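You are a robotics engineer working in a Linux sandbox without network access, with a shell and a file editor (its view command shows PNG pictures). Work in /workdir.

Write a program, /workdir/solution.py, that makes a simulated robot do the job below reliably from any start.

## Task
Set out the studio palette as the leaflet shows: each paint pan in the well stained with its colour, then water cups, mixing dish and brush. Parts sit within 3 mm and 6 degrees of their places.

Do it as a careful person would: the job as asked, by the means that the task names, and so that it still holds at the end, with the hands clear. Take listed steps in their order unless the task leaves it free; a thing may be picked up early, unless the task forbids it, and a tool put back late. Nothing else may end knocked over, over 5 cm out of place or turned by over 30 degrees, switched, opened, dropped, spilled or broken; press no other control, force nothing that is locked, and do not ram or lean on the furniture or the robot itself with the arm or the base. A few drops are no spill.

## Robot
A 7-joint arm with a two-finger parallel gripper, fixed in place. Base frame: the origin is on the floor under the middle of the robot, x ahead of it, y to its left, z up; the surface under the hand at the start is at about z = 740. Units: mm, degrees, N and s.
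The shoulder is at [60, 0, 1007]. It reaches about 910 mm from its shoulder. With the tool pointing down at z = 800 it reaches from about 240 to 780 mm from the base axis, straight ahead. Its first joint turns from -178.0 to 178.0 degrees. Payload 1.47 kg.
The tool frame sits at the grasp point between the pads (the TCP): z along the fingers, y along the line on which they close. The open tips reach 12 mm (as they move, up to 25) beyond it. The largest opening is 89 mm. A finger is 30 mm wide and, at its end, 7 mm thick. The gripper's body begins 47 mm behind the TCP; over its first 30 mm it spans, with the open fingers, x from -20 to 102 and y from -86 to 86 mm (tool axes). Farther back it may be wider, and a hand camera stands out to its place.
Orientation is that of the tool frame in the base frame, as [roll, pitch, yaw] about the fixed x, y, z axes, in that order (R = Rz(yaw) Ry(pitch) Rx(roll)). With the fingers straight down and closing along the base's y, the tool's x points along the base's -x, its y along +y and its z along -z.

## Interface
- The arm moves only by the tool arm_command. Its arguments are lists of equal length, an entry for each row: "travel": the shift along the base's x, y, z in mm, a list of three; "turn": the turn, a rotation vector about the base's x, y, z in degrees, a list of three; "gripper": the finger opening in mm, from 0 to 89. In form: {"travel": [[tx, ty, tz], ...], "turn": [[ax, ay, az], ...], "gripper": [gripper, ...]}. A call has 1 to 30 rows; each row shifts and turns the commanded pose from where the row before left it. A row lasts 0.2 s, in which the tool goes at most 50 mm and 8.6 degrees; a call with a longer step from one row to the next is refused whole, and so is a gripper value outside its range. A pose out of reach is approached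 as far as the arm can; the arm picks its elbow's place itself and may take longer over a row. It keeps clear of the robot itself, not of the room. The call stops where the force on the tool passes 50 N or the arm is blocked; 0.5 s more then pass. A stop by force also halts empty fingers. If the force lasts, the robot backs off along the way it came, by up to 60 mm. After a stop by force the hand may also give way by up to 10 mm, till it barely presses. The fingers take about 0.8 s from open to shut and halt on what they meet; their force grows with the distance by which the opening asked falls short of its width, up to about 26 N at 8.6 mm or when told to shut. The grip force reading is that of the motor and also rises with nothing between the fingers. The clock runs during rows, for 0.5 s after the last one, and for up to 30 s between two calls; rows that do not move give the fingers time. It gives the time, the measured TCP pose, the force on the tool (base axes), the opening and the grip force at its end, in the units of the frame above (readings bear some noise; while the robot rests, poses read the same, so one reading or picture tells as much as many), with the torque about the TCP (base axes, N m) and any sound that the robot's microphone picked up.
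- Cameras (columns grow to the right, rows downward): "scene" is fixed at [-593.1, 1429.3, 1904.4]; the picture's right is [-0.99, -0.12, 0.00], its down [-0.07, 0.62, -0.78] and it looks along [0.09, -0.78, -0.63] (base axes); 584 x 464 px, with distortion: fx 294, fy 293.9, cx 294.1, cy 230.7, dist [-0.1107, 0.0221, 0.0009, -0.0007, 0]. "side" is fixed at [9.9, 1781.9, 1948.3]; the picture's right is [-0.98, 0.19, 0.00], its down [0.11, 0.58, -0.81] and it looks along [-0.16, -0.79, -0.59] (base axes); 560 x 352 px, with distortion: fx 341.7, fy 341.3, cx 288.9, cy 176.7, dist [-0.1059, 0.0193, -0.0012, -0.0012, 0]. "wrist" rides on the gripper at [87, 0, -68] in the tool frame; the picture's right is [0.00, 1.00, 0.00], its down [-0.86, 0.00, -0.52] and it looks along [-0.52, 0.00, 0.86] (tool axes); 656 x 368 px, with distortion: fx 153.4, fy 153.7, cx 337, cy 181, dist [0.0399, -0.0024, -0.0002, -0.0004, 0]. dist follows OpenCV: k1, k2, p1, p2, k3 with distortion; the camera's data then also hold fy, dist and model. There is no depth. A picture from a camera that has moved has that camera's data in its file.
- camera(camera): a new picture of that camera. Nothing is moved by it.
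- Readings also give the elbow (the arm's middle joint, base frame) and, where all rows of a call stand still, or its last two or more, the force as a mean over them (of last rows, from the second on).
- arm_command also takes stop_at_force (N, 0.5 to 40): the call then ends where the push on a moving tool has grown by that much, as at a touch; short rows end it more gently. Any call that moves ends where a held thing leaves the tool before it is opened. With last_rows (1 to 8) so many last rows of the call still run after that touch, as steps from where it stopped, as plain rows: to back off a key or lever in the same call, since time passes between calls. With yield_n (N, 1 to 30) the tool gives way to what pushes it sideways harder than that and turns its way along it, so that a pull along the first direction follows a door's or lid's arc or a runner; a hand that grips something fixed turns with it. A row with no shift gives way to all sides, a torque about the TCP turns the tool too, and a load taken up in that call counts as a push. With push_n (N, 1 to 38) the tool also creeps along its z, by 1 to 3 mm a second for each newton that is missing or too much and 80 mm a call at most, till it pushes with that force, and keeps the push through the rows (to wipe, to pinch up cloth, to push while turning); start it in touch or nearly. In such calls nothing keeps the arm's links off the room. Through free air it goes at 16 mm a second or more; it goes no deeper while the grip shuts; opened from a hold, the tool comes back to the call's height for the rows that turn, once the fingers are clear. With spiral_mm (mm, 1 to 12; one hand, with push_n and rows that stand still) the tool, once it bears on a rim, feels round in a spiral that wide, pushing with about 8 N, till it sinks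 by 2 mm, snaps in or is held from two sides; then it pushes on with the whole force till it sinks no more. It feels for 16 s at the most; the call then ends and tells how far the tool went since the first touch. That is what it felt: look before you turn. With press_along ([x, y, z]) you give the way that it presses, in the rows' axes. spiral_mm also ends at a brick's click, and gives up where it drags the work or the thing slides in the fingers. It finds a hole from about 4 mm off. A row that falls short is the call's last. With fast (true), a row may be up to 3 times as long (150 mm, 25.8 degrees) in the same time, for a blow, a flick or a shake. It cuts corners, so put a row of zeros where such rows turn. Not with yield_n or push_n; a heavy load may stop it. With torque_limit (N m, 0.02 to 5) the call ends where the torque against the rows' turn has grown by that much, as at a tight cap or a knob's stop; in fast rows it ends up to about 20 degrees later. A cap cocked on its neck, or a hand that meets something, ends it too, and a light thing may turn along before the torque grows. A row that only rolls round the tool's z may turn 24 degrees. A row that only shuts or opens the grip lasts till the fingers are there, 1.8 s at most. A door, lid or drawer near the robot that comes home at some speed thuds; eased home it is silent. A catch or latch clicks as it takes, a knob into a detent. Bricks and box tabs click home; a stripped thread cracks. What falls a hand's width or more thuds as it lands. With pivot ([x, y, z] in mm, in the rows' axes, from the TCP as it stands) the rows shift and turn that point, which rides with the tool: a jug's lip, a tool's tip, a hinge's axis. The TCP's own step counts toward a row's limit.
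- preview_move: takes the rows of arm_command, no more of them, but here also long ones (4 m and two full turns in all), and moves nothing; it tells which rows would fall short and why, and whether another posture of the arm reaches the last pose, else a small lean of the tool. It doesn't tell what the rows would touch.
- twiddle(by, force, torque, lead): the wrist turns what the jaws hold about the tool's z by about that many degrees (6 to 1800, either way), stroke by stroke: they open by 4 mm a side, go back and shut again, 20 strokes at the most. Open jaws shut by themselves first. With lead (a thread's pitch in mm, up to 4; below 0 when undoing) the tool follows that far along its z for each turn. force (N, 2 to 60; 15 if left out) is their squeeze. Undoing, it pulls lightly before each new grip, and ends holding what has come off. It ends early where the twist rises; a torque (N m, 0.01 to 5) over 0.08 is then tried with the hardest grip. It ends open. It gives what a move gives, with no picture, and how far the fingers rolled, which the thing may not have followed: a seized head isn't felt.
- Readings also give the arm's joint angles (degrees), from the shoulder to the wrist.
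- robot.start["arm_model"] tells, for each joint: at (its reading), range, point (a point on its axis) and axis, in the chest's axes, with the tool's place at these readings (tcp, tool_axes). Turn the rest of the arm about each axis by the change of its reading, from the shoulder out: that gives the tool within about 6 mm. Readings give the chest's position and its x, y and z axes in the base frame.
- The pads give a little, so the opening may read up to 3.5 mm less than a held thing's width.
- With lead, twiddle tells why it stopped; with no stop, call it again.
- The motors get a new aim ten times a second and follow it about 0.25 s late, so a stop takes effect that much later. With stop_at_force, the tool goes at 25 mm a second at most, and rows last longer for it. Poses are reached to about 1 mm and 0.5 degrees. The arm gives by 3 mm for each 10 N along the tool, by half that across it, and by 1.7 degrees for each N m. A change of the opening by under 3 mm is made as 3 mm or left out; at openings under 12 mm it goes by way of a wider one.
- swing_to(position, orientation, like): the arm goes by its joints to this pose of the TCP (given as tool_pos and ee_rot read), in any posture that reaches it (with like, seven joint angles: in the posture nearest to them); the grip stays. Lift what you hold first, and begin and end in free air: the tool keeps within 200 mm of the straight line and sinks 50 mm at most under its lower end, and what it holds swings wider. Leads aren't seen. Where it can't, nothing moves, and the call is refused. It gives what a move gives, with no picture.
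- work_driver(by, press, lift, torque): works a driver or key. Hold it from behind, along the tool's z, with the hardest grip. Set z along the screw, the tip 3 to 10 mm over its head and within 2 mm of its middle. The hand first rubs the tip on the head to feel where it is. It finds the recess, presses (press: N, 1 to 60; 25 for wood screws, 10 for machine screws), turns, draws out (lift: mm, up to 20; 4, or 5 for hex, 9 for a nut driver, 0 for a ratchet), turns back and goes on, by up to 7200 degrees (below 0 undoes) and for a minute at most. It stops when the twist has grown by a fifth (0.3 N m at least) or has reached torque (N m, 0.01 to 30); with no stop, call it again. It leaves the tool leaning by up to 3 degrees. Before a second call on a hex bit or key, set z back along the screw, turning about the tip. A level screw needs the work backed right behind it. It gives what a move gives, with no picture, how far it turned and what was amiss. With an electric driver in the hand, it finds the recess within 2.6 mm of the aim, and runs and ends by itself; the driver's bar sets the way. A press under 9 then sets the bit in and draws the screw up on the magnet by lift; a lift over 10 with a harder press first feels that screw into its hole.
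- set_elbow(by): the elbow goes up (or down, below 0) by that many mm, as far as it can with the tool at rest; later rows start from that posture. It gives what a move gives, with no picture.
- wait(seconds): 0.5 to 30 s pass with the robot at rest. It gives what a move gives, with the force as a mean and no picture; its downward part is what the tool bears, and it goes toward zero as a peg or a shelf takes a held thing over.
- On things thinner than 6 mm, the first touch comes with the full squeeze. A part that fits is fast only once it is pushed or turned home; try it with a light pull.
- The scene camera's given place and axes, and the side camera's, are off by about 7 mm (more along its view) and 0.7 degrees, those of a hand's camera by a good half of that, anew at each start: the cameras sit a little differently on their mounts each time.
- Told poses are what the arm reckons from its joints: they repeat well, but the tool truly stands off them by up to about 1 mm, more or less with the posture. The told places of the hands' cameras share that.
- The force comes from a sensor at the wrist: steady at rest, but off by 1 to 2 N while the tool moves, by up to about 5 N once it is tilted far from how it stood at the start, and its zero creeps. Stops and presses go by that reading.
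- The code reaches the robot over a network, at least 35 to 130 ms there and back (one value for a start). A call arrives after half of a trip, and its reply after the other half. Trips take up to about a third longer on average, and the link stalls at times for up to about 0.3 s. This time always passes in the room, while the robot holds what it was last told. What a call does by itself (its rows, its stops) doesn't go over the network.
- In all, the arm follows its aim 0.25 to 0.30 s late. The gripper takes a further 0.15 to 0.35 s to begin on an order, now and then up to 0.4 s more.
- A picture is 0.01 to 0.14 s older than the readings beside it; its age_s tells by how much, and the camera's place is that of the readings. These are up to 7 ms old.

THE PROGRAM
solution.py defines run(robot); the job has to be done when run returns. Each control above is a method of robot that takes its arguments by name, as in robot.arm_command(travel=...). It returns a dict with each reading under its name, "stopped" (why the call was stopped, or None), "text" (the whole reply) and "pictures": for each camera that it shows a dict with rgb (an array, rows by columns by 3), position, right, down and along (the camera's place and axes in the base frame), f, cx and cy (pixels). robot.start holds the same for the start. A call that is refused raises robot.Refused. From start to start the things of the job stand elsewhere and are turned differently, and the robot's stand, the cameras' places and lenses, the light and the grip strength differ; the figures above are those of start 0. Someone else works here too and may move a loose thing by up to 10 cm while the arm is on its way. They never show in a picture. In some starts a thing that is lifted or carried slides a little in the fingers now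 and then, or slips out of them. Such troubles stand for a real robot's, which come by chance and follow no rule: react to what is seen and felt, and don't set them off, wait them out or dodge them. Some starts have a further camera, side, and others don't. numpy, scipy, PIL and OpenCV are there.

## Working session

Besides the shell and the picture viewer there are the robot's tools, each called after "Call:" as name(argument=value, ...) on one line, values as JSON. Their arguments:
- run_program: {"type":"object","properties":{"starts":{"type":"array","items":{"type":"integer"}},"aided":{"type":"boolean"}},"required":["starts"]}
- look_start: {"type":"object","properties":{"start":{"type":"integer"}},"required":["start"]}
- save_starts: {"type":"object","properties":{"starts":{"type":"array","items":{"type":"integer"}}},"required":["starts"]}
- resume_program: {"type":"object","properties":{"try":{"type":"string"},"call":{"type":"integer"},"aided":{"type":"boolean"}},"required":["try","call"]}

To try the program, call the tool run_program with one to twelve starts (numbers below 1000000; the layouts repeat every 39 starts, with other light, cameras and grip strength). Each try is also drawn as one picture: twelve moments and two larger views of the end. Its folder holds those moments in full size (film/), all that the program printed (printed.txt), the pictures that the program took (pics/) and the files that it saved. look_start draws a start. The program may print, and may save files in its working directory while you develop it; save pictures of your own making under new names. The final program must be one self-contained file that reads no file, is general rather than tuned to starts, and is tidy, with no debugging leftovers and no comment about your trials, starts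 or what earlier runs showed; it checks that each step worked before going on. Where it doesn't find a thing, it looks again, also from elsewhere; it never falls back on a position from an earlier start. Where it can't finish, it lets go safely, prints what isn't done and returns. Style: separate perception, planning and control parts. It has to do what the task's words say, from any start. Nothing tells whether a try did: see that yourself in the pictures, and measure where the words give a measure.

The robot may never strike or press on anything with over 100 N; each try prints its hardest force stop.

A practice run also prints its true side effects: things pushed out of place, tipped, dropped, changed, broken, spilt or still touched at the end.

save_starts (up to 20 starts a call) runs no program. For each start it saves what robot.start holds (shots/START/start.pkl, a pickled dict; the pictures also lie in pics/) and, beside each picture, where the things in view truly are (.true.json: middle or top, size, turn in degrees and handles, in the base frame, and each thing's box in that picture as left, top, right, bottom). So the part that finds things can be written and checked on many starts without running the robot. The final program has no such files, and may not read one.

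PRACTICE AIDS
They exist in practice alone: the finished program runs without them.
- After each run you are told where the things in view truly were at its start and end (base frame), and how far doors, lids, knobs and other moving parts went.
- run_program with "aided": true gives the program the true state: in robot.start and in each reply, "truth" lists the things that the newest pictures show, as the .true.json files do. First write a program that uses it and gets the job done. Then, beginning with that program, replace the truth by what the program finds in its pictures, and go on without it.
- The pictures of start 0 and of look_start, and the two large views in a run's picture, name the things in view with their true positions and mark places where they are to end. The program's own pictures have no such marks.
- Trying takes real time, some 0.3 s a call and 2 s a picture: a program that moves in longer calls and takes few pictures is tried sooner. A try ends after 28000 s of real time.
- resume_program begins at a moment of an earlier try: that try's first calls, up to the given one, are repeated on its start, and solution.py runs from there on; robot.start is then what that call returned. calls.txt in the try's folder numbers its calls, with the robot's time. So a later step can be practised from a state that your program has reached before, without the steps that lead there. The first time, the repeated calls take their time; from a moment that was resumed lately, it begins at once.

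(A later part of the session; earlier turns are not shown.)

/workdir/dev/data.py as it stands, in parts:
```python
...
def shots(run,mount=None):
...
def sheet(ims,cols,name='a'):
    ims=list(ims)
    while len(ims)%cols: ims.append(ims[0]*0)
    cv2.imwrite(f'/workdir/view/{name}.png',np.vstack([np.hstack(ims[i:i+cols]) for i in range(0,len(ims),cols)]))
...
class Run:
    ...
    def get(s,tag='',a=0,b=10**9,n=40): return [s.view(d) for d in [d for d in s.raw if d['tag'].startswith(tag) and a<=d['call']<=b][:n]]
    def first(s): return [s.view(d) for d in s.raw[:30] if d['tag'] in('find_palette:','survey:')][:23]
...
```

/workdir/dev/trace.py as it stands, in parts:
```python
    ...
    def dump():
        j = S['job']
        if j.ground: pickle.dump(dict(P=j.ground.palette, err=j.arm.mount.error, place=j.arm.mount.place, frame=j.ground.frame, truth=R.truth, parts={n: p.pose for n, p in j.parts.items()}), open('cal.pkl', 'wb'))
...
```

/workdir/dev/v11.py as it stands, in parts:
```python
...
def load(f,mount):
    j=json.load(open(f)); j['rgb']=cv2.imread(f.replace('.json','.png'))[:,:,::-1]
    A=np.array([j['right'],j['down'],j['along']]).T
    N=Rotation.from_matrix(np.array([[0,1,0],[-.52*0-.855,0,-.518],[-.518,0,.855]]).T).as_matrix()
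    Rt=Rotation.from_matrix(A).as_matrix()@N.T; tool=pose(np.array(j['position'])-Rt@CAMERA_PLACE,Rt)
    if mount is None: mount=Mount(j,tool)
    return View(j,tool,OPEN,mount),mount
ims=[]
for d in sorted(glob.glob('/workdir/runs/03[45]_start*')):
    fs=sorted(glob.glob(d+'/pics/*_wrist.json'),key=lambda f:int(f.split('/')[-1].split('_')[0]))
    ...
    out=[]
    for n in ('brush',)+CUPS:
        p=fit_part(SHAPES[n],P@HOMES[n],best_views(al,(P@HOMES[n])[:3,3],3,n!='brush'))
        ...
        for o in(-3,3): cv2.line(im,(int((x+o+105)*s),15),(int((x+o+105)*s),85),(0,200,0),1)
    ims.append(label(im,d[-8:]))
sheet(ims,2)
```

Call:
run_program(starts=[245,246,247,248,249,250,251,252], aided=false)

```text
start 245: the program ran to its end; ended at 897 s after 685 calls; force stops 0; side effects: none; picture: runs/037_start245/film.png
truly, at the start (base frame, mm): green paint pan middle [589.0, 93.0, 759.0], turned 118.0 degrees; teal paint pan middle [626.0, 51.0, 754.0], turned -99.0 degrees; blue paint pan middle [689.0, 211.0, 759.0], turned -149.0 degrees; black paint pan middle [195.0, 359.0, 753.0], turned -110.0 degrees; grey paint pan middle [647.0, 138.0, 759.0], turned -120.0 degrees; brown paint pan middle [245.0, 505.0, 759.0], turned 140.0 degrees; purple paint pan middle [334.0, 696.0, 759.0], turned 25.0 degrees; pink paint pan middle [266.0, 303.0, 755.0], turned -37.0 degrees; red paint pan middle [541.0, 223.0, 759.0], turned -49.0 degrees; orange paint pan middle [640.0, 424.0, 759.0], turned 113.0 degrees; gold paint pan middle [522.0, 144.0, 759.0], turned 108.0 degrees; yellow paint pan middle [133.0, 657.0, 753.0], turned -179.0 degrees; beige paint pan middle [207.0, 556.0, 759.0], turned -54.0 degrees; white paint pan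 middle [399.0, 211.0, 759.0], turned -144.0 degrees; mixing dish middle [286.0, 633.0, 766.0], turned -41.0 degrees; small water cup middle [692.0, 317.0, 768.0], turned 170.0 degrees
truly, at the end (base frame, mm): green paint pan middle [421.0, 523.0, 765.0], turned 135.0 degrees; teal paint pan middle [453.0, 490.0, 765.0], turned 135.0 degrees; blue paint pan middle [487.0, 458.0, 765.0], turned -45.0 degrees; black paint pan middle [518.0, 425.0, 765.0], turned 135.0 degrees; grey paint pan middle [551.0, 392.0, 765.0], turned -45.0 degrees; brown paint pan middle [538.0, 336.0, 765.0], turned 45.0 degrees; purple paint pan middle [505.0, 304.0, 765.0], turned 45.0 degrees; pink paint pan middle [449.0, 291.0, 765.0], turned -45.0 degrees; red paint pan middle [417.0, 324.0, 765.0], turned -45.0 degrees; orange paint pan middle [384.0, 356.0, 765.0], turned -45.0 degrees; gold paint pan middle [352.0, 389.0, 765.0], turned 135.0 degrees; yellow paint pan middle [319.0, 421.0, 765.0], turned 135.0 degrees; beige paint pan middle [332.0, 477.0, 765.0], turned -135.0 degrees; white paint pan middle [365.0, 509.0, 765.0], turned -135.0 degrees; mixing dish middle [414.0, 428.0, 772.0], turned -45.0 degrees; small water cup middle [464.0, 345.0, 774.0], turned -145.0 degrees
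The palette is set out.

start 246: the program ran to its end; ended at 727 s after 595 calls; force stops 0; side effects: none; picture: runs/037_start246/film.png
truly, at the start (base frame, mm): green paint pan middle [620.0, 144.0, 759.0], turned -41.0 degrees; teal paint pan middle [567.0, 91.0, 759.0], turned -52.0 degrees; blue paint pan middle [740.0, 175.0, 759.0], turned -170.0 degrees; black paint pan middle [280.0, 318.0, 759.0], turned -6.0 degrees; grey paint pan middle [663.0, 180.0, 759.0], turned 7.0 degrees; brown paint pan middle [232.0, 366.0, 759.0], turned 13.0 degrees; purple paint pan middle [112.0, 568.0, 753.0], turned 123.0 degrees; pink paint pan middle [283.0, 684.0, 759.0], turned 134.0 degrees; red paint pan middle [422.0, 154.0, 756.0], turned -76.0 degrees; orange paint pan middle [789.0, 211.0, 759.0], turned 51.0 degrees; gold paint pan middle [688.0, 81.0, 759.0], turned 6.0 degrees; yellow paint pan middle [232.0, 576.0, 759.0], turned 146.0 degrees; beige paint pan middle [204.0, 623.0, 759.0], turned 178.0 degrees; white paint pan middle [677.0, 256.0, 759.0], turned 41.0 degrees; mixing dish middle [322.0, 598.0, 766.0], turned -41.0 degrees; small water cup middle [535.0, 153.0, 768.0], turned 47.0 degrees
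truly, at the end (base frame, mm): green paint pan middle [457.0, 487.0, 765.0], turned -45.0 degrees; teal paint pan middle [489.0, 455.0, 765.0], turned -45.0 degrees; blue paint pan middle [521.0, 423.0, 765.0], turned 135.0 degrees; black paint pan middle [554.0, 390.0, 765.0], turned 135.0 degrees; grey paint pan middle [586.0, 357.0, 765.0], turned 135.0 degrees; brown paint pan middle [573.0, 302.0, 765.0], turned 45.0 degrees; purple paint pan middle [540.0, 269.0, 765.0], turned 45.0 degrees; pink paint pan middle [484.0, 255.0, 765.0], turned -45.0 degrees; red paint pan middle [452.0, 287.0, 765.0], turned -45.0 degrees; orange paint pan middle [419.0, 321.0, 765.0], turned 135.0 degrees; gold paint pan middle [387.0, 353.0, 765.0], turned -45.0 degrees; yellow paint pan middle [355.0, 385.0, 765.0], turned 135.0 degrees; beige paint pan middle [368.0, 442.0, 765.0], turned 45.0 degrees; white paint pan middle [401.0, 474.0, 765.0], turned 45.0 degrees; mixing dish middle [449.0, 393.0, 772.0], turned -45.0 degrees; small water cup middle [532.0, 343.0, 774.0], turned 136.0 degrees
The palette is set out.

start 247: the program ran to its end; ended at 812 s after 639 calls; force stops 0; side effects: none; picture: runs/037_start247/film.png
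truly, at the start (base frame, mm): green paint pan middle [590.0, 238.0, 759.0], turned 135.0 degrees; teal paint pan middle [526.0, 14.0, 748.0], turned -39.0 degrees; blue paint pan middle [497.0, 117.0, 759.0], turned 115.0 degrees; black paint pan middle [124.0, 335.0, 759.0], turned -94.0 degrees; grey paint pan middle [583.0, 165.0, 759.0], turned -81.0 degrees; brown paint pan middle [45.0, 403.0, 759.0], turned 121.0 degrees; purple paint pan middle [265.0, 633.0, 759.0], turned 161.0 degrees; pink paint pan middle [-8.0, 472.0, 759.0], turned 22.0 degrees; red paint pan middle [378.0, 141.0, 759.0], turned -161.0 degrees; orange paint pan middle [441.0, 10.0, 759.0], turned 79.0 degrees; gold paint pan middle [464.0, 71.0, 759.0], turned -128.0 degrees; yellow paint pan middle [24.0, 605.0, 755.0], turned 74.0 degrees; beige paint pan middle [95.0, 495.0, 759.0], turned -11.0 degrees; white paint pan middle [276.0, 180.0, 759.0], turned -149.0 degrees; mixing dish middle [180.0, 598.0, 766.0], turned -41.0 degrees; small water cup middle [535.0, 377.0, 768.0], turned 157.0 degrees
truly, at the end (base frame, mm): green paint pan middle [315.0, 487.0, 765.0], turned 135.0 degrees; teal paint pan middle [348.0, 454.0, 765.0], turned -45.0 degrees; blue paint pan middle [380.0, 421.0, 765.0], turned -45.0 degrees; black paint pan middle [412.0, 389.0, 765.0], turned -45.0 degrees; grey paint pan middle [445.0, 356.0, 765.0], turned -45.0 degrees; brown paint pan middle [431.0, 300.0, 765.0], turned 45.0 degrees; purple paint pan middle [399.0, 268.0, 765.0], turned -135.0 degrees; pink paint pan middle [343.0, 255.0, 765.0], turned -45.0 degrees; red paint pan middle [310.0, 287.0, 765.0], turned 135.0 degrees; orange paint pan middle [278.0, 319.0, 765.0], turned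 135.0 degrees; gold paint pan middle [246.0, 352.0, 765.0], turned -45.0 degrees; yellow paint pan middle [213.0, 385.0, 765.0], turned -45.0 degrees; beige paint pan middle [227.0, 441.0, 765.0], turned -135.0 degrees; white paint pan middle [260.0, 473.0, 765.0], turned -135.0 degrees; mixing dish middle [308.0, 392.0, 772.0], turned -45.0 degrees; small water cup middle [357.0, 307.0, 774.0], turned -156.0 degrees
The palette is set out.

start 248: the program ran to its end; ended at 873 s after 714 calls; force stops 0; side effects: none; picture: runs/037_start248/film.png
truly, at the start (base frame, mm): green paint pan middle [327.0, -411.0, 748.0], turned 69.0 degrees; teal paint pan middle [402.0, -410.0, 753.0], turned -168.0 degrees; blue paint pan middle [365.0, -287.0, 759.0], turned 117.0 degrees; black paint pan middle [278.0, 131.0, 759.0], turned -133.0 degrees; grey paint pan middle [424.0, -306.0, 759.0], turned 2.0 degrees; brown paint pan middle [608.0, 162.0, 759.0], turned 165.0 degrees; purple paint pan middle [318.0, 190.0, 759.0], turned -118.0 degrees; pink paint pan middle [332.0, 322.0, 759.0], turned -19.0 degrees; red paint pan middle [637.0, -271.0, 748.0], turned 174.0 degrees; orange paint pan middle [245.0, -210.0, 753.0], turned -167.0 degrees; gold paint pan middle [478.0, -318.0, 759.0], turned -2.0 degrees; yellow paint pan middle [375.0, 363.0, 755.0], turned -174.0 degrees; beige paint pan middle [452.0, 333.0, 759.0], turned -91.0 degrees; white paint pan middle [556.0, -299.0, 759.0], turned 144.0 degrees; mixing dish middle [500.0, 245.0, 766.0], turned -86.0 degrees; small water cup middle [586.0, -200.0, 768.0], turned -58.0 degrees
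truly, at the end (base frame, mm): green paint pan middle [517.0, 72.0, 765.0], turned 90.0 degrees; teal paint pan middle [517.0, 26.0, 765.0], turned 90.0 degrees; blue paint pan middle [517.0, -20.0, 765.0], turned 90.0 degrees; black paint pan middle [517.0, -65.0, 765.0], turned -90.0 degrees; grey paint pan middle [517.0, -112.0, 765.0], turned 90.0 degrees; brown paint pan middle [468.0, -141.0, 765.0], turned 0.0 degrees; purple paint pan middle [422.0, -142.0, 765.0], turned 0.0 degrees; pink paint pan middle [373.0, -112.0, 765.0], turned -90.0 degrees; red paint pan middle [373.0, -66.0, 765.0], turned -90.0 degrees; orange paint pan middle [373.0, -19.0, 765.0], turned -90.0 degrees; gold paint pan middle [373.0, 26.0, 765.0], turned 90.0 degrees; yellow paint pan middle [373.0, 72.0, 765.0], turned 90.0 degrees; beige paint pan middle [422.0, 102.0, 765.0], turned -180.0 degrees; white paint pan middle [468.0, 102.0, 765.0], turned -180.0 degrees; mixing dish middle [446.0, 10.0, 772.0], turned -90.0 degrees; small water cup middle [469.0, -83.0, 774.0], turned -28.0 degrees
The palette is set out.

start 249: the program ran to its end; ended at 815 s after 657 calls; force stops 0; side effects: none; picture: runs/037_start249/film.png
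truly, at the start (base frame, mm): green paint pan middle [484.0, 181.0, 759.0], turned -177.0 degrees; teal paint pan middle [567.0, 133.0, 748.0], turned -35.0 degrees; blue paint pan middle [558.0, 206.0, 759.0], turned -47.0 degrees; black paint pan middle [171.0, 391.0, 754.0], turned 50.0 degrees; grey paint pan middle [641.0, 235.0, 759.0], turned 151.0 degrees; brown paint pan middle [16.0, 539.0, 753.0], turned 46.0 degrees; purple paint pan middle [301.0, 730.0, 759.0], turned -143.0 degrees; pink paint pan middle [170.0, 581.0, 759.0], turned -107.0 degrees; red paint pan middle [305.0, 303.0, 759.0], turned 152.0 degrees; orange paint pan middle [429.0, 209.0, 759.0], turned 49.0 degrees; gold paint pan middle [577.0, 267.0, 759.0], turned -126.0 degrees; yellow paint pan middle [73.0, 742.0, 753.0], turned 173.0 degrees; beige paint pan middle [110.0, 680.0, 759.0], turned -60.0 degrees; white paint pan middle [511.0, 353.0, 759.0], turned 51.0 degrees; mixing dish middle [216.0, 704.0, 766.0], turned -41.0 degrees; small water cup middle [555.0, 400.0, 768.0], turned -55.0 degrees
truly, at the end (base frame, mm): green paint pan middle [350.0, 593.0, 765.0], turned 135.0 degrees; teal paint pan middle [382.0, 561.0, 765.0], turned -45.0 degrees; blue paint pan middle [415.0, 528.0, 765.0], turned 135.0 degrees; black paint pan middle [447.0, 495.0, 765.0], turned 135.0 degrees; grey paint pan middle [480.0, 464.0, 765.0], turned -45.0 degrees; brown paint pan middle [467.0, 407.0, 765.0], turned -135.0 degrees; purple paint pan middle [435.0, 375.0, 765.0], turned 45.0 degrees; pink paint pan middle [378.0, 361.0, 765.0], turned 135.0 degrees; red paint pan middle [346.0, 394.0, 765.0], turned 135.0 degrees; orange paint pan middle [313.0, 426.0, 765.0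], turned 135.0 degrees; gold paint pan middle [281.0, 459.0, 765.0], turned -45.0 degrees; yellow paint pan middle [248.0, 492.0, 765.0], turned -45.0 degrees; beige paint pan middle [261.0, 547.0, 765.0], turned -135.0 degrees; white paint pan middle [295.0, 580.0, 765.0], turned 45.0 degrees; mixing dish middle [343.0, 499.0, 772.0], turned -45.0 degrees; small water cup middle [427.0, 449.0, 774.0], turned 20.0 degrees
The palette is set out.

start 250: the program ran to its end; ended at 771 s after 619 calls; force stops 0; side effects: none; picture: runs/037_start250/film.png
truly, at the start (base frame, mm): green paint pan middle [690.0, 148.0, 759.0], turned 93.0 degrees; teal paint pan middle [525.0, 141.0, 759.0], turned -89.0 degrees; blue paint pan middle [608.0, 79.0, 759.0], turned -135.0 degrees; black paint pan middle [188.0, 488.0, 759.0], turned 110.0 degrees; grey paint pan middle [540.0, 47.0, 759.0], turned -46.0 degrees; brown paint pan middle [154.0, 383.0, 759.0], turned 17.0 degrees; purple paint pan middle [320.0, 201.0, 759.0], turned -6.0 degrees; pink paint pan middle [17.0, 525.0, 755.0], turned 45.0 degrees; red paint pan middle [614.0, 387.0, 759.0], turned -166.0 degrees; orange paint pan middle [592.0, 299.0, 759.0], turned 50.0 degrees; gold paint pan middle [605.0, 223.0, 759.0], turned 91.0 degrees; yellow paint pan middle [126.0, 661.0, 753.0], turned 137.0 degrees; beige paint pan middle [149.0, 552.0, 759.0], turned 58.0 degrees; white paint pan middle [670.0, 260.0, 759.0], turned -30.0 degrees; mixing dish middle [251.0, 598.0, 766.0], turned -41.0 degrees; small water cup middle [694.0, 376.0, 759.0], turned 133.0 degrees
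truly, at the end (base frame, mm): teal paint pan middle [418.0, 454.0, 765.0], turned 135.0 degrees; blue paint pan middle [451.0, 422.0, 765.0], turned -45.0 degrees; black paint pan middle [483.0, 390.0, 765.0], turned 135.0 degrees; grey paint pan middle [515.0, 357.0, 765.0], turned 134.0 degrees; brown paint pan middle [502.0, 301.0, 765.0], turned 45.0 degrees; purple paint pan middle [469.0, 269.0, 765.0], turned 44.0 degrees; pink paint pan middle [414.0, 255.0, 765.0], turned -45.0 degrees; red paint pan middle [382.0, 288.0, 765.0], turned 135.0 degrees; orange paint pan middle [348.0, 320.0, 765.0], turned 135.0 degrees; gold paint pan middle [316.0, 353.0, 765.0], turned 135.0 degrees; yellow paint pan middle [284.0, 385.0, 765.0], turned -45.0 degrees; beige paint pan middle [297.0, 441.0, 765.0], turned 44.0 degrees; white paint pan middle [330.0, 473.0, 765.0], turned 45.0 degrees; mixing dish middle [379.0, 392.0, 772.0], turned -45.0 degrees; small water cup middle [428.0, 309.0, 774.0], turned 12.0 degrees; small water cup middle [463.0, 343.0, 774.0], turned 177.0 degrees
The palette is set out.

start 251: the program ran to its end; ended at 753 s after 621 calls; force stops 0; side effects: none; picture: runs/037_start251/film.png
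truly, at the start (base frame, mm): green paint pan middle [657.0, 166.0, 756.0], turned 78.0 degrees; teal paint pan middle [450.0, 105.0, 759.0], turned -114.0 degrees; blue paint pan middle [560.0, 51.0, 753.0], turned 128.0 degrees; black paint pan middle [2.0, 538.0, 759.0], turned -171.0 degrees; grey paint pan middle [521.0, 16.0, 754.0], turned -154.0 degrees; brown paint pan middle [267.0, 586.0, 759.0], turned -46.0 degrees; purple paint pan middle [197.0, 518.0, 759.0], turned 154.0 degrees; pink paint pan middle [88.0, 429.0, 759.0], turned -47.0 degrees; red paint pan middle [304.0, 150.0, 759.0], turned 156.0 degrees; orange paint pan middle [401.0, 131.0, 759.0], turned -56.0 degrees; gold paint pan middle [529.0, 171.0, 759.0], turned 14.0 degrees; yellow paint pan middle [57.0, 565.0, 759.0], turned -49.0 degrees; beige paint pan middle [110.0, 511.0, 759.0], turned -87.0 degrees; white paint pan middle [544.0, 411.0, 755.0], turned -45.0 degrees; mixing dish middle [141.0, 641.0, 766.0], turned 70.0 degrees; small water cup middle [682.0, 224.0, 768.0], turned 134.0 degrees
truly, at the end (base frame, mm): green paint pan middle [314.0, 487.0, 765.0], turned -45.0 degrees; teal paint pan middle [347.0, 455.0, 765.0], turned -45.0 degrees; blue paint pan middle [379.0, 422.0, 765.0], turned -45.0 degrees; black paint pan middle [412.0, 389.0, 765.0], turned -45.0 degrees; grey paint pan middle [445.0, 357.0, 765.0], turned -45.0 degrees; brown paint pan middle [431.0, 301.0, 765.0], turned -135.0 degrees; purple paint pan middle [399.0, 269.0, 765.0], turned -135.0 degrees; pink paint pan middle [343.0, 256.0, 765.0], turned -45.0 degrees; red paint pan middle [311.0, 288.0, 765.0], turned 135.0 degrees; orange paint pan middle [278.0, 321.0, 765.0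], turned -45.0 degrees; gold paint pan middle [246.0, 353.0, 765.0], turned -45.0 degrees; yellow paint pan middle [213.0, 386.0, 765.0], turned -45.0 degrees; beige paint pan middle [226.0, 441.0, 765.0], turned -135.0 degrees; white paint pan middle [258.0, 474.0, 765.0], turned -135.0 degrees; mixing dish middle [307.0, 392.0, 772.0], turned -45.0 degrees; small water cup middle [391.0, 343.0, 774.0], turned -121.0 degrees
The palette is set out.

start 252: the program ran to its end; ended at 919 s after 730 calls; force stops 0; side effects: none; picture: runs/037_start252/film.png
truly, at the start (base frame, mm): green paint pan middle [616.0, 54.0, 759.0], turned 18.0 degrees; teal paint pan middle [693.0, 32.0, 753.0], turned -38.0 degrees; blue paint pan middle [721.0, 90.0, 757.0], turned -96.0 degrees; black paint pan middle [182.0, 276.0, 759.0], turned -152.0 degrees; grey paint pan middle [542.0, 39.0, 759.0], turned 5.0 degrees; brown paint pan middle [117.0, 394.0, 759.0], turned 101.0 degrees; purple paint pan middle [414.0, 482.0, 759.0], turned 164.0 degrees; pink paint pan middle [203.0, 402.0, 759.0], turned 175.0 degrees; red paint pan middle [581.0, 153.0, 759.0], turned 42.0 degrees; orange paint pan middle [379.0, 55.0, 756.0], turned -28.0 degrees; gold paint pan middle [648.0, 110.0, 759.0], turned 153.0 degrees; white paint pan middle [270.0, 161.0, 755.0], turned 75.0 degrees; mixing dish middle [251.0, 527.0, 766.0], turned -41.0 degrees; small water cup middle [660.0, 262.0, 768.0], turned 165.0 degrees; small water cup middle [489.0, -66.0, 762.0], turned -32.0 degrees; pocket brush middle [501.0, 402.0, 765.0], turned -40.0 degrees
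truly, at the end (base frame, mm): green paint pan middle [386.0, 416.0, 765.0], turned -45.0 degrees; teal paint pan middle [417.0, 384.0, 765.0], turned -45.0 degrees; blue paint pan middle [450.0, 351.0, 765.0], turned 135.0 degrees; black paint pan middle [483.0, 319.0, 765.0], turned -45.0 degrees; grey paint pan middle [515.0, 286.0, 765.0], turned 135.0 degrees; brown paint pan middle [502.0, 231.0, 765.0], turned 45.0 degrees; purple paint pan middle [470.0, 198.0, 765.0], turned -135.0 degrees; pink paint pan middle [414.0, 185.0, 765.0], turned 135.0 degrees; red paint pan middle [381.0, 217.0, 765.0], turned 135.0 degrees; orange paint pan middle [349.0, 250.0, 765.0], turned -45.0 degrees; gold paint pan middle [316.0, 282.0, 765.0], turned 135.0 degrees; yellow paint pan middle [283.0, 315.0, 765.0], turned -45.0 degrees; beige paint pan middle [297.0, 371.0, 765.0], turned -135.0 degrees; white paint pan middle [330.0, 404.0, 765.0], turned 45.0 degrees; mixing dish middle [379.0, 322.0, 772.0], turned -45.0 degrees; small water cup middle [428.0, 238.0, 774.0], turned -166.0 degrees
The palette is set out.
```

```bash
cd /workdir/dev && export OMP_NUM_THREADS=1 && sed -e 's/03\[45\]_start/03[67]_start/' -e "s/for n in ('brush',)+CUPS:/for n in ('brush',)+CUPS+('green',):/" -e "s/ims.append(label(im,d\[-8:\]))/ims.append(label(im,d[-8:])); tops.append(label(np.ascontiguousarray(np.clip(mosaic(al,level_grid(P,(-155,-132),(155,103),9,.8)[::-1])[0],0,255).astype(np.uint8)[:,:,::-1]),d[-8:])); CEN[int(d[-3:])]=P/" -e 's/^ims=\[\]/ims=[]; tops=[]; CEN={}/' v11.py > v11b.py && cat >> v11b.py <<'EOF'
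sheet(tops,4,'b'); pickle.dump(CEN,open('/tmp/cen.pkl','wb'))
EOF
python v11b.py; cmp ../solution.py ../runs/037_start252/solution.py && cmp ../solution.py ../runs/036_start229/solution.py && echo same
```

```text
start229 0.99 4 brush: [-2.1 -1.9 -0.3] ang 1.6 sc 0.68 | first cup: [ 0.3  0.6 -0.4] ang 0.6 sc 0.38 | second cup: [-0.2  0.6  0.1] ang 1.0 sc 0.42 | green: [-0.4  0.6  0.3] ang 1.4 sc 0.57
start232 0.86 4 brush: [ 0.3 -2.2 -0.9] ang 0.6 sc 0.68 | first cup: [0.9 1.6 1. ] ang 2.4 sc 0.29 | second cup: [ 0.2 -0.4 -1. ] ang 2.5 sc 0.34 | green: [-0.3  0.2 -0.1] ang 0.4 sc 0.49
start239 0.96 4 brush: [-1.3 -2.2 -1. ] ang 1.6 sc 0.61 | first cup: [-1.   1.4 -0.3] ang 3.7 sc 0.30 | second cup: [ 0.4  0.8 -0.7] ang 1.7 sc 0.40 | green: [ 0.1  0.1 -0.6] ang 1.3 sc 0.49
start240 0.99 4 brush: [-1.5 -1.9  0. ] ang 0.2 sc 0.69 | first cup: [-0.6  0.5 -0.4] ang 0.6 sc 0.45 | second cup: [ 0.3 -0.5 -0.2] ang 0.6 sc 0.53 | green: [-0.4  0.8 -0.1] ang 1.3 sc 0.61
start241 0.98 4 brush: [-1.7 -1.6 -0.2] ang 0.3 sc 0.66 | first cup: [ 0.6  0.8 -0.9] ang 1.3 sc 0.33 | second cup: [ 0.4 -0.2 -0.8] ang 0.9 sc 0.42 | green: [-0.1 -0.1  0.2] ang 1.8 sc 0.54
start242 0.98 4 brush: [-1.6 -2.2 -1.3] ang 1.8 sc 0.71 | first cup: [-0.7 -0.6  0.4] ang 4.1 sc 0.37 | second cup: [-0.1 -0.5 -0.6] ang 1.7 sc 0.44 | green: [-0.5  0.2  0.2] ang 0.6 sc 0.64
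start243 0.99 4 brush: [-2.8 -2.3 -0.6] ang 1.9 sc 0.69 | first cup: [ 0.3  1.  -0.1] ang 0.6 sc 0.32 | second cup: [ 0.8 -0.  -0.6] ang 1.9 sc 0.41 | green: [-0.1  0.5  0.1] ang 1.7 sc 0.57
start244 0.98 4 brush: [-0.4 -2.  -0.6] ang 0.6 sc 0.70 | first cup: [-0.2  0.9 -0.4] ang 1.4 sc 0.36 | second cup: [ 0.8  0.5 -0.5] ang 1.7 sc 0.46 | green: [-0.1  0.  -0.2] ang 1.5 sc 0.58
start245 0.98 4 brush: [-1.  -2.6 -1. ] ang 2.0 sc 0.70 | first cup: [ 0.2  0.8 -0.4] ang 1.5 sc 0.32 | second cup: [ 0.8  0.6 -0.6] ang 3.1 sc 0.39 | green: [-0.3  0.2 -0.3] ang 1.4 sc 0.51
start246 0.98 4 brush: [-0.7 -1.8 -0.2] ang 0.4 sc 0.68 | first cup: [1.2 1.  0.6] ang 2.9 sc 0.29 | second cup: [ 0.5 -0.4 -0.6] ang 3.5 sc 0.37 | green: [0.1 0.2 0.4] ang 1.5 sc 0.48
start247 0.98 4 brush: [-2.2 -2.  -1.1] ang 1.6 sc 0.66 | first cup: [-0.2  0.8 -0.7] ang 1.1 sc 0.28 | second cup: [ 1.  -0.1 -0.6] ang 3.0 sc 0.38 | green: [-0.5  0.8  0. ] ang 1.2 sc 0.51
start248 0.97 4 brush: [-1.7 -1.4 -0.1] ang 0.1 sc 0.69 | first cup: [-0.4  0.4 -1. ] ang 0.5 sc 0.40 | second cup: [ 0.6 -0.1 -0.8] ang 0.4 sc 0.46 | green: [ 0.2  0.1 -0.3] ang 0.9 sc 0.52
start249 0.99 4 brush: [-1.  -1.5 -0.4] ang 0.6 sc 0.74 | first cup: [-0.4  0.4 -0.1] ang 2.4 sc 0.39 | second cup: [-0.   0.5 -0. ] ang 1.5 sc 0.46 | green: [-0.   0.1 -0.2] ang 1.3 sc 0.65
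start250 0.93 4 brush: [-2.7 -2.  -0.7] ang 1.8 sc 0.66 | first cup: [ 0.5  0.8 -0.2] ang 1.3 sc 0.26 | second cup: [ 0.5  0.  -0.5] ang 1.9 sc 0.36 | green: [-0.1  0.2 -0.4] ang 1.1 sc 0.49
start251 0.91 4 brush: [-1.7 -2.  -0.6] ang 1.1 sc 0.70 | first cup: [-0.1  0.6 -0.5] ang 1.5 sc 0.32 | second cup: [ 0.3  0.3 -0.4] ang 1.2 sc 0.45 | green: [-0.1 -0.1 -0.3] ang 0.6 sc 0.54
start252 0.98 4 brush: [ 0.4 -1.  -0.1] ang 0.5 sc 0.69 | first cup: [ 0.8 -0.4 -0.6] ang 0.5 sc 0.40 | second cup: [ 0.1  0.4 -0.8] ang 0.2 sc 0.48 | green: [ 0.1  0.3 -0. ] ang 1.6 sc 0.58
same
```

View /workdir/view/a.png

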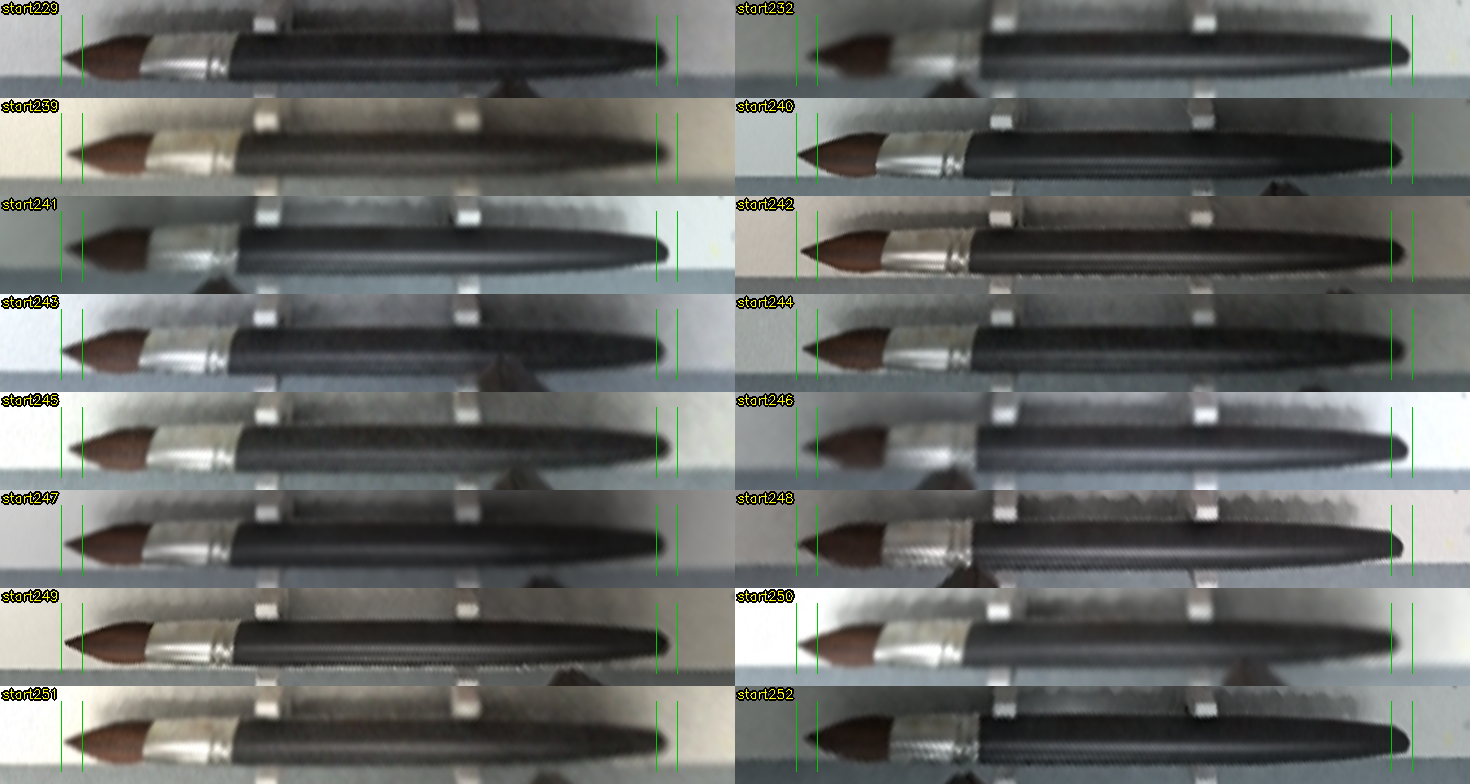

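View /workdir/view/b.png

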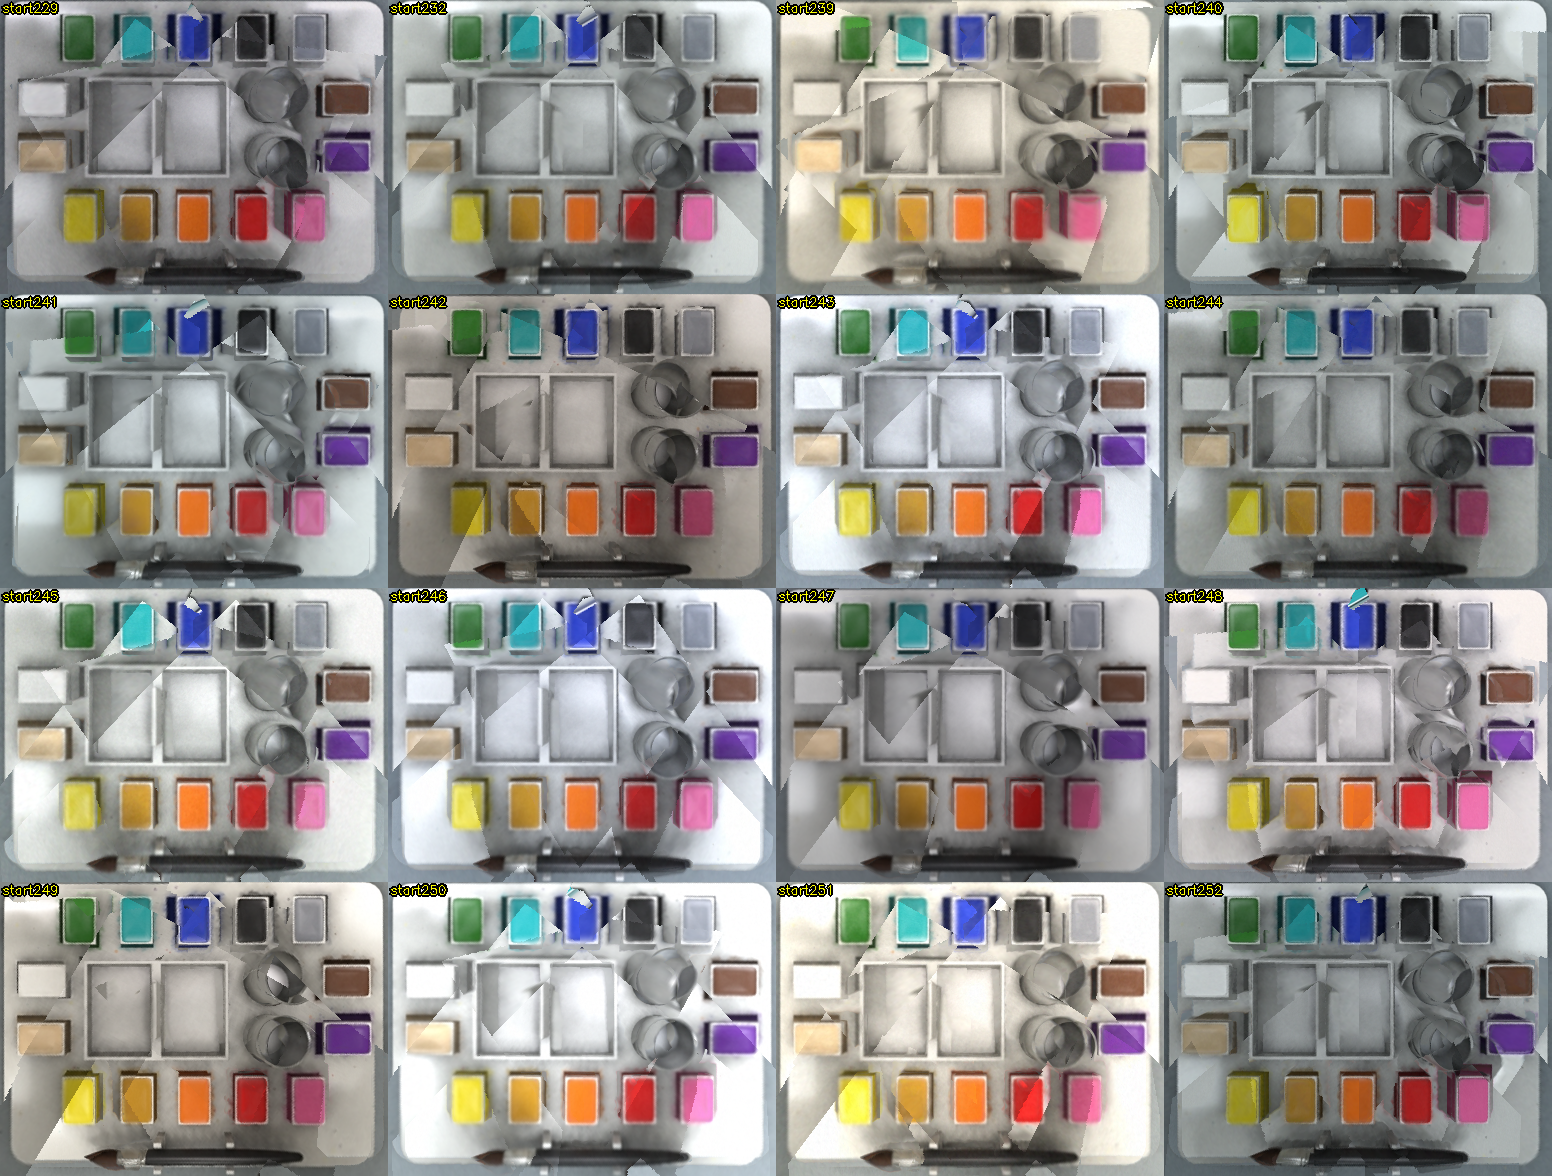

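```bash
cd /workdir/dev && export OMP_NUM_THREADS=1 && cat > v16.py <<'EOF'
from data import *
import os
for d in sorted(glob.glob('/workdir/runs/*_start*')):
    if not os.path.exists(d+'/shots.pkl'): continue
    with open(d+'/shots.pkl','rb') as f:
        try: first=pickle.load(f)
        except Exception: continue
        if not first.get('truth'): continue
        last=None
        while True:
            try: s=pickle.load(f)
            except EOFError: break
            for t in s['truth'] or []:
                if 'brush' in t['name']: last=(s['call'],s['tag'],t)
    print(d[-14:],last)
EOF
python v16.py | cut -c1-330; tail -12 ../runs/036_start243/calls.txt; tail -3 ../runs/037_start250/calls.txt
```

```text
uns/006_start1 None
uns/006_start2 None
uns/006_start4 (81, 'green paint pan', {'name': 'pocket brush', 'centre': [588.0, 30.0, 765.0], 'size': [11.0, 11.0, 170.0], 'yaw': -90.0, 'tilt': 90, 'foot_top_z': [760.0, 771.0]})
ns/007_start15 None
ns/007_start16 None
ns/007_start19 None
ns/007_start22 None
ns/007_start23 (82, 'small water cup', {'name': 'pocket brush', 'centre': [465.0, 508.0, 765.0], 'size': [11.0, 11.0, 170.0], 'yaw': -50.0, 'tilt': 90, 'foot_top_z': [760.0, 771.0]})
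ns/007_start32 None
ns/007_start37 None
uns/007_start8 None
uns/007_start9 None
ns/008_start19 None
uns/008_start8 None
uns/010_start0 None
uns/010_start5 None
uns/011_start0 None
ns/011_start39 None
uns/012_start0 None
uns/013_start0 None
uns/013_start1 None
ns/013_start15 None
uns/013_start4 (693, 'pick:brush', {'name': 'pocket brush', 'centre': [444.0, 296.0, 756.0], 'size': [11.0, 11.0, 170.0], 'yaw': 37.0, 'tilt': 90, 'foot_top_z': [751.0, 762.0]})
ns/014_start16 None
uns/014_start2 None
ns/014_start22 None
uns/014_start3 None
ns/014_start37 None
uns/014_start6 None
uns/014_start8 None
uns/014_start9 None
ns/015_start10 None
ns/015_start11 None
ns/015_start12 None
ns/015_start13 None
ns/015_start14 None
ns/015_start16 None
uns/015_start5 None
uns/015_start7 None
598 720.5 s camera
599 720.6 s preview_move
600 724.1 s arm_command
601 724.1 s camera
602 724.2 s preview_move
603 728.0 s arm_command
604 728.1 s camera
605 728.2 s preview_move
606 731.6 s arm_command
607 731.7 s camera
608 733.6 s arm_command
609 734.4 s arm_command
617 768.4 s camera
618 770.2 s arm_command
619 771.0 s arm_command
```

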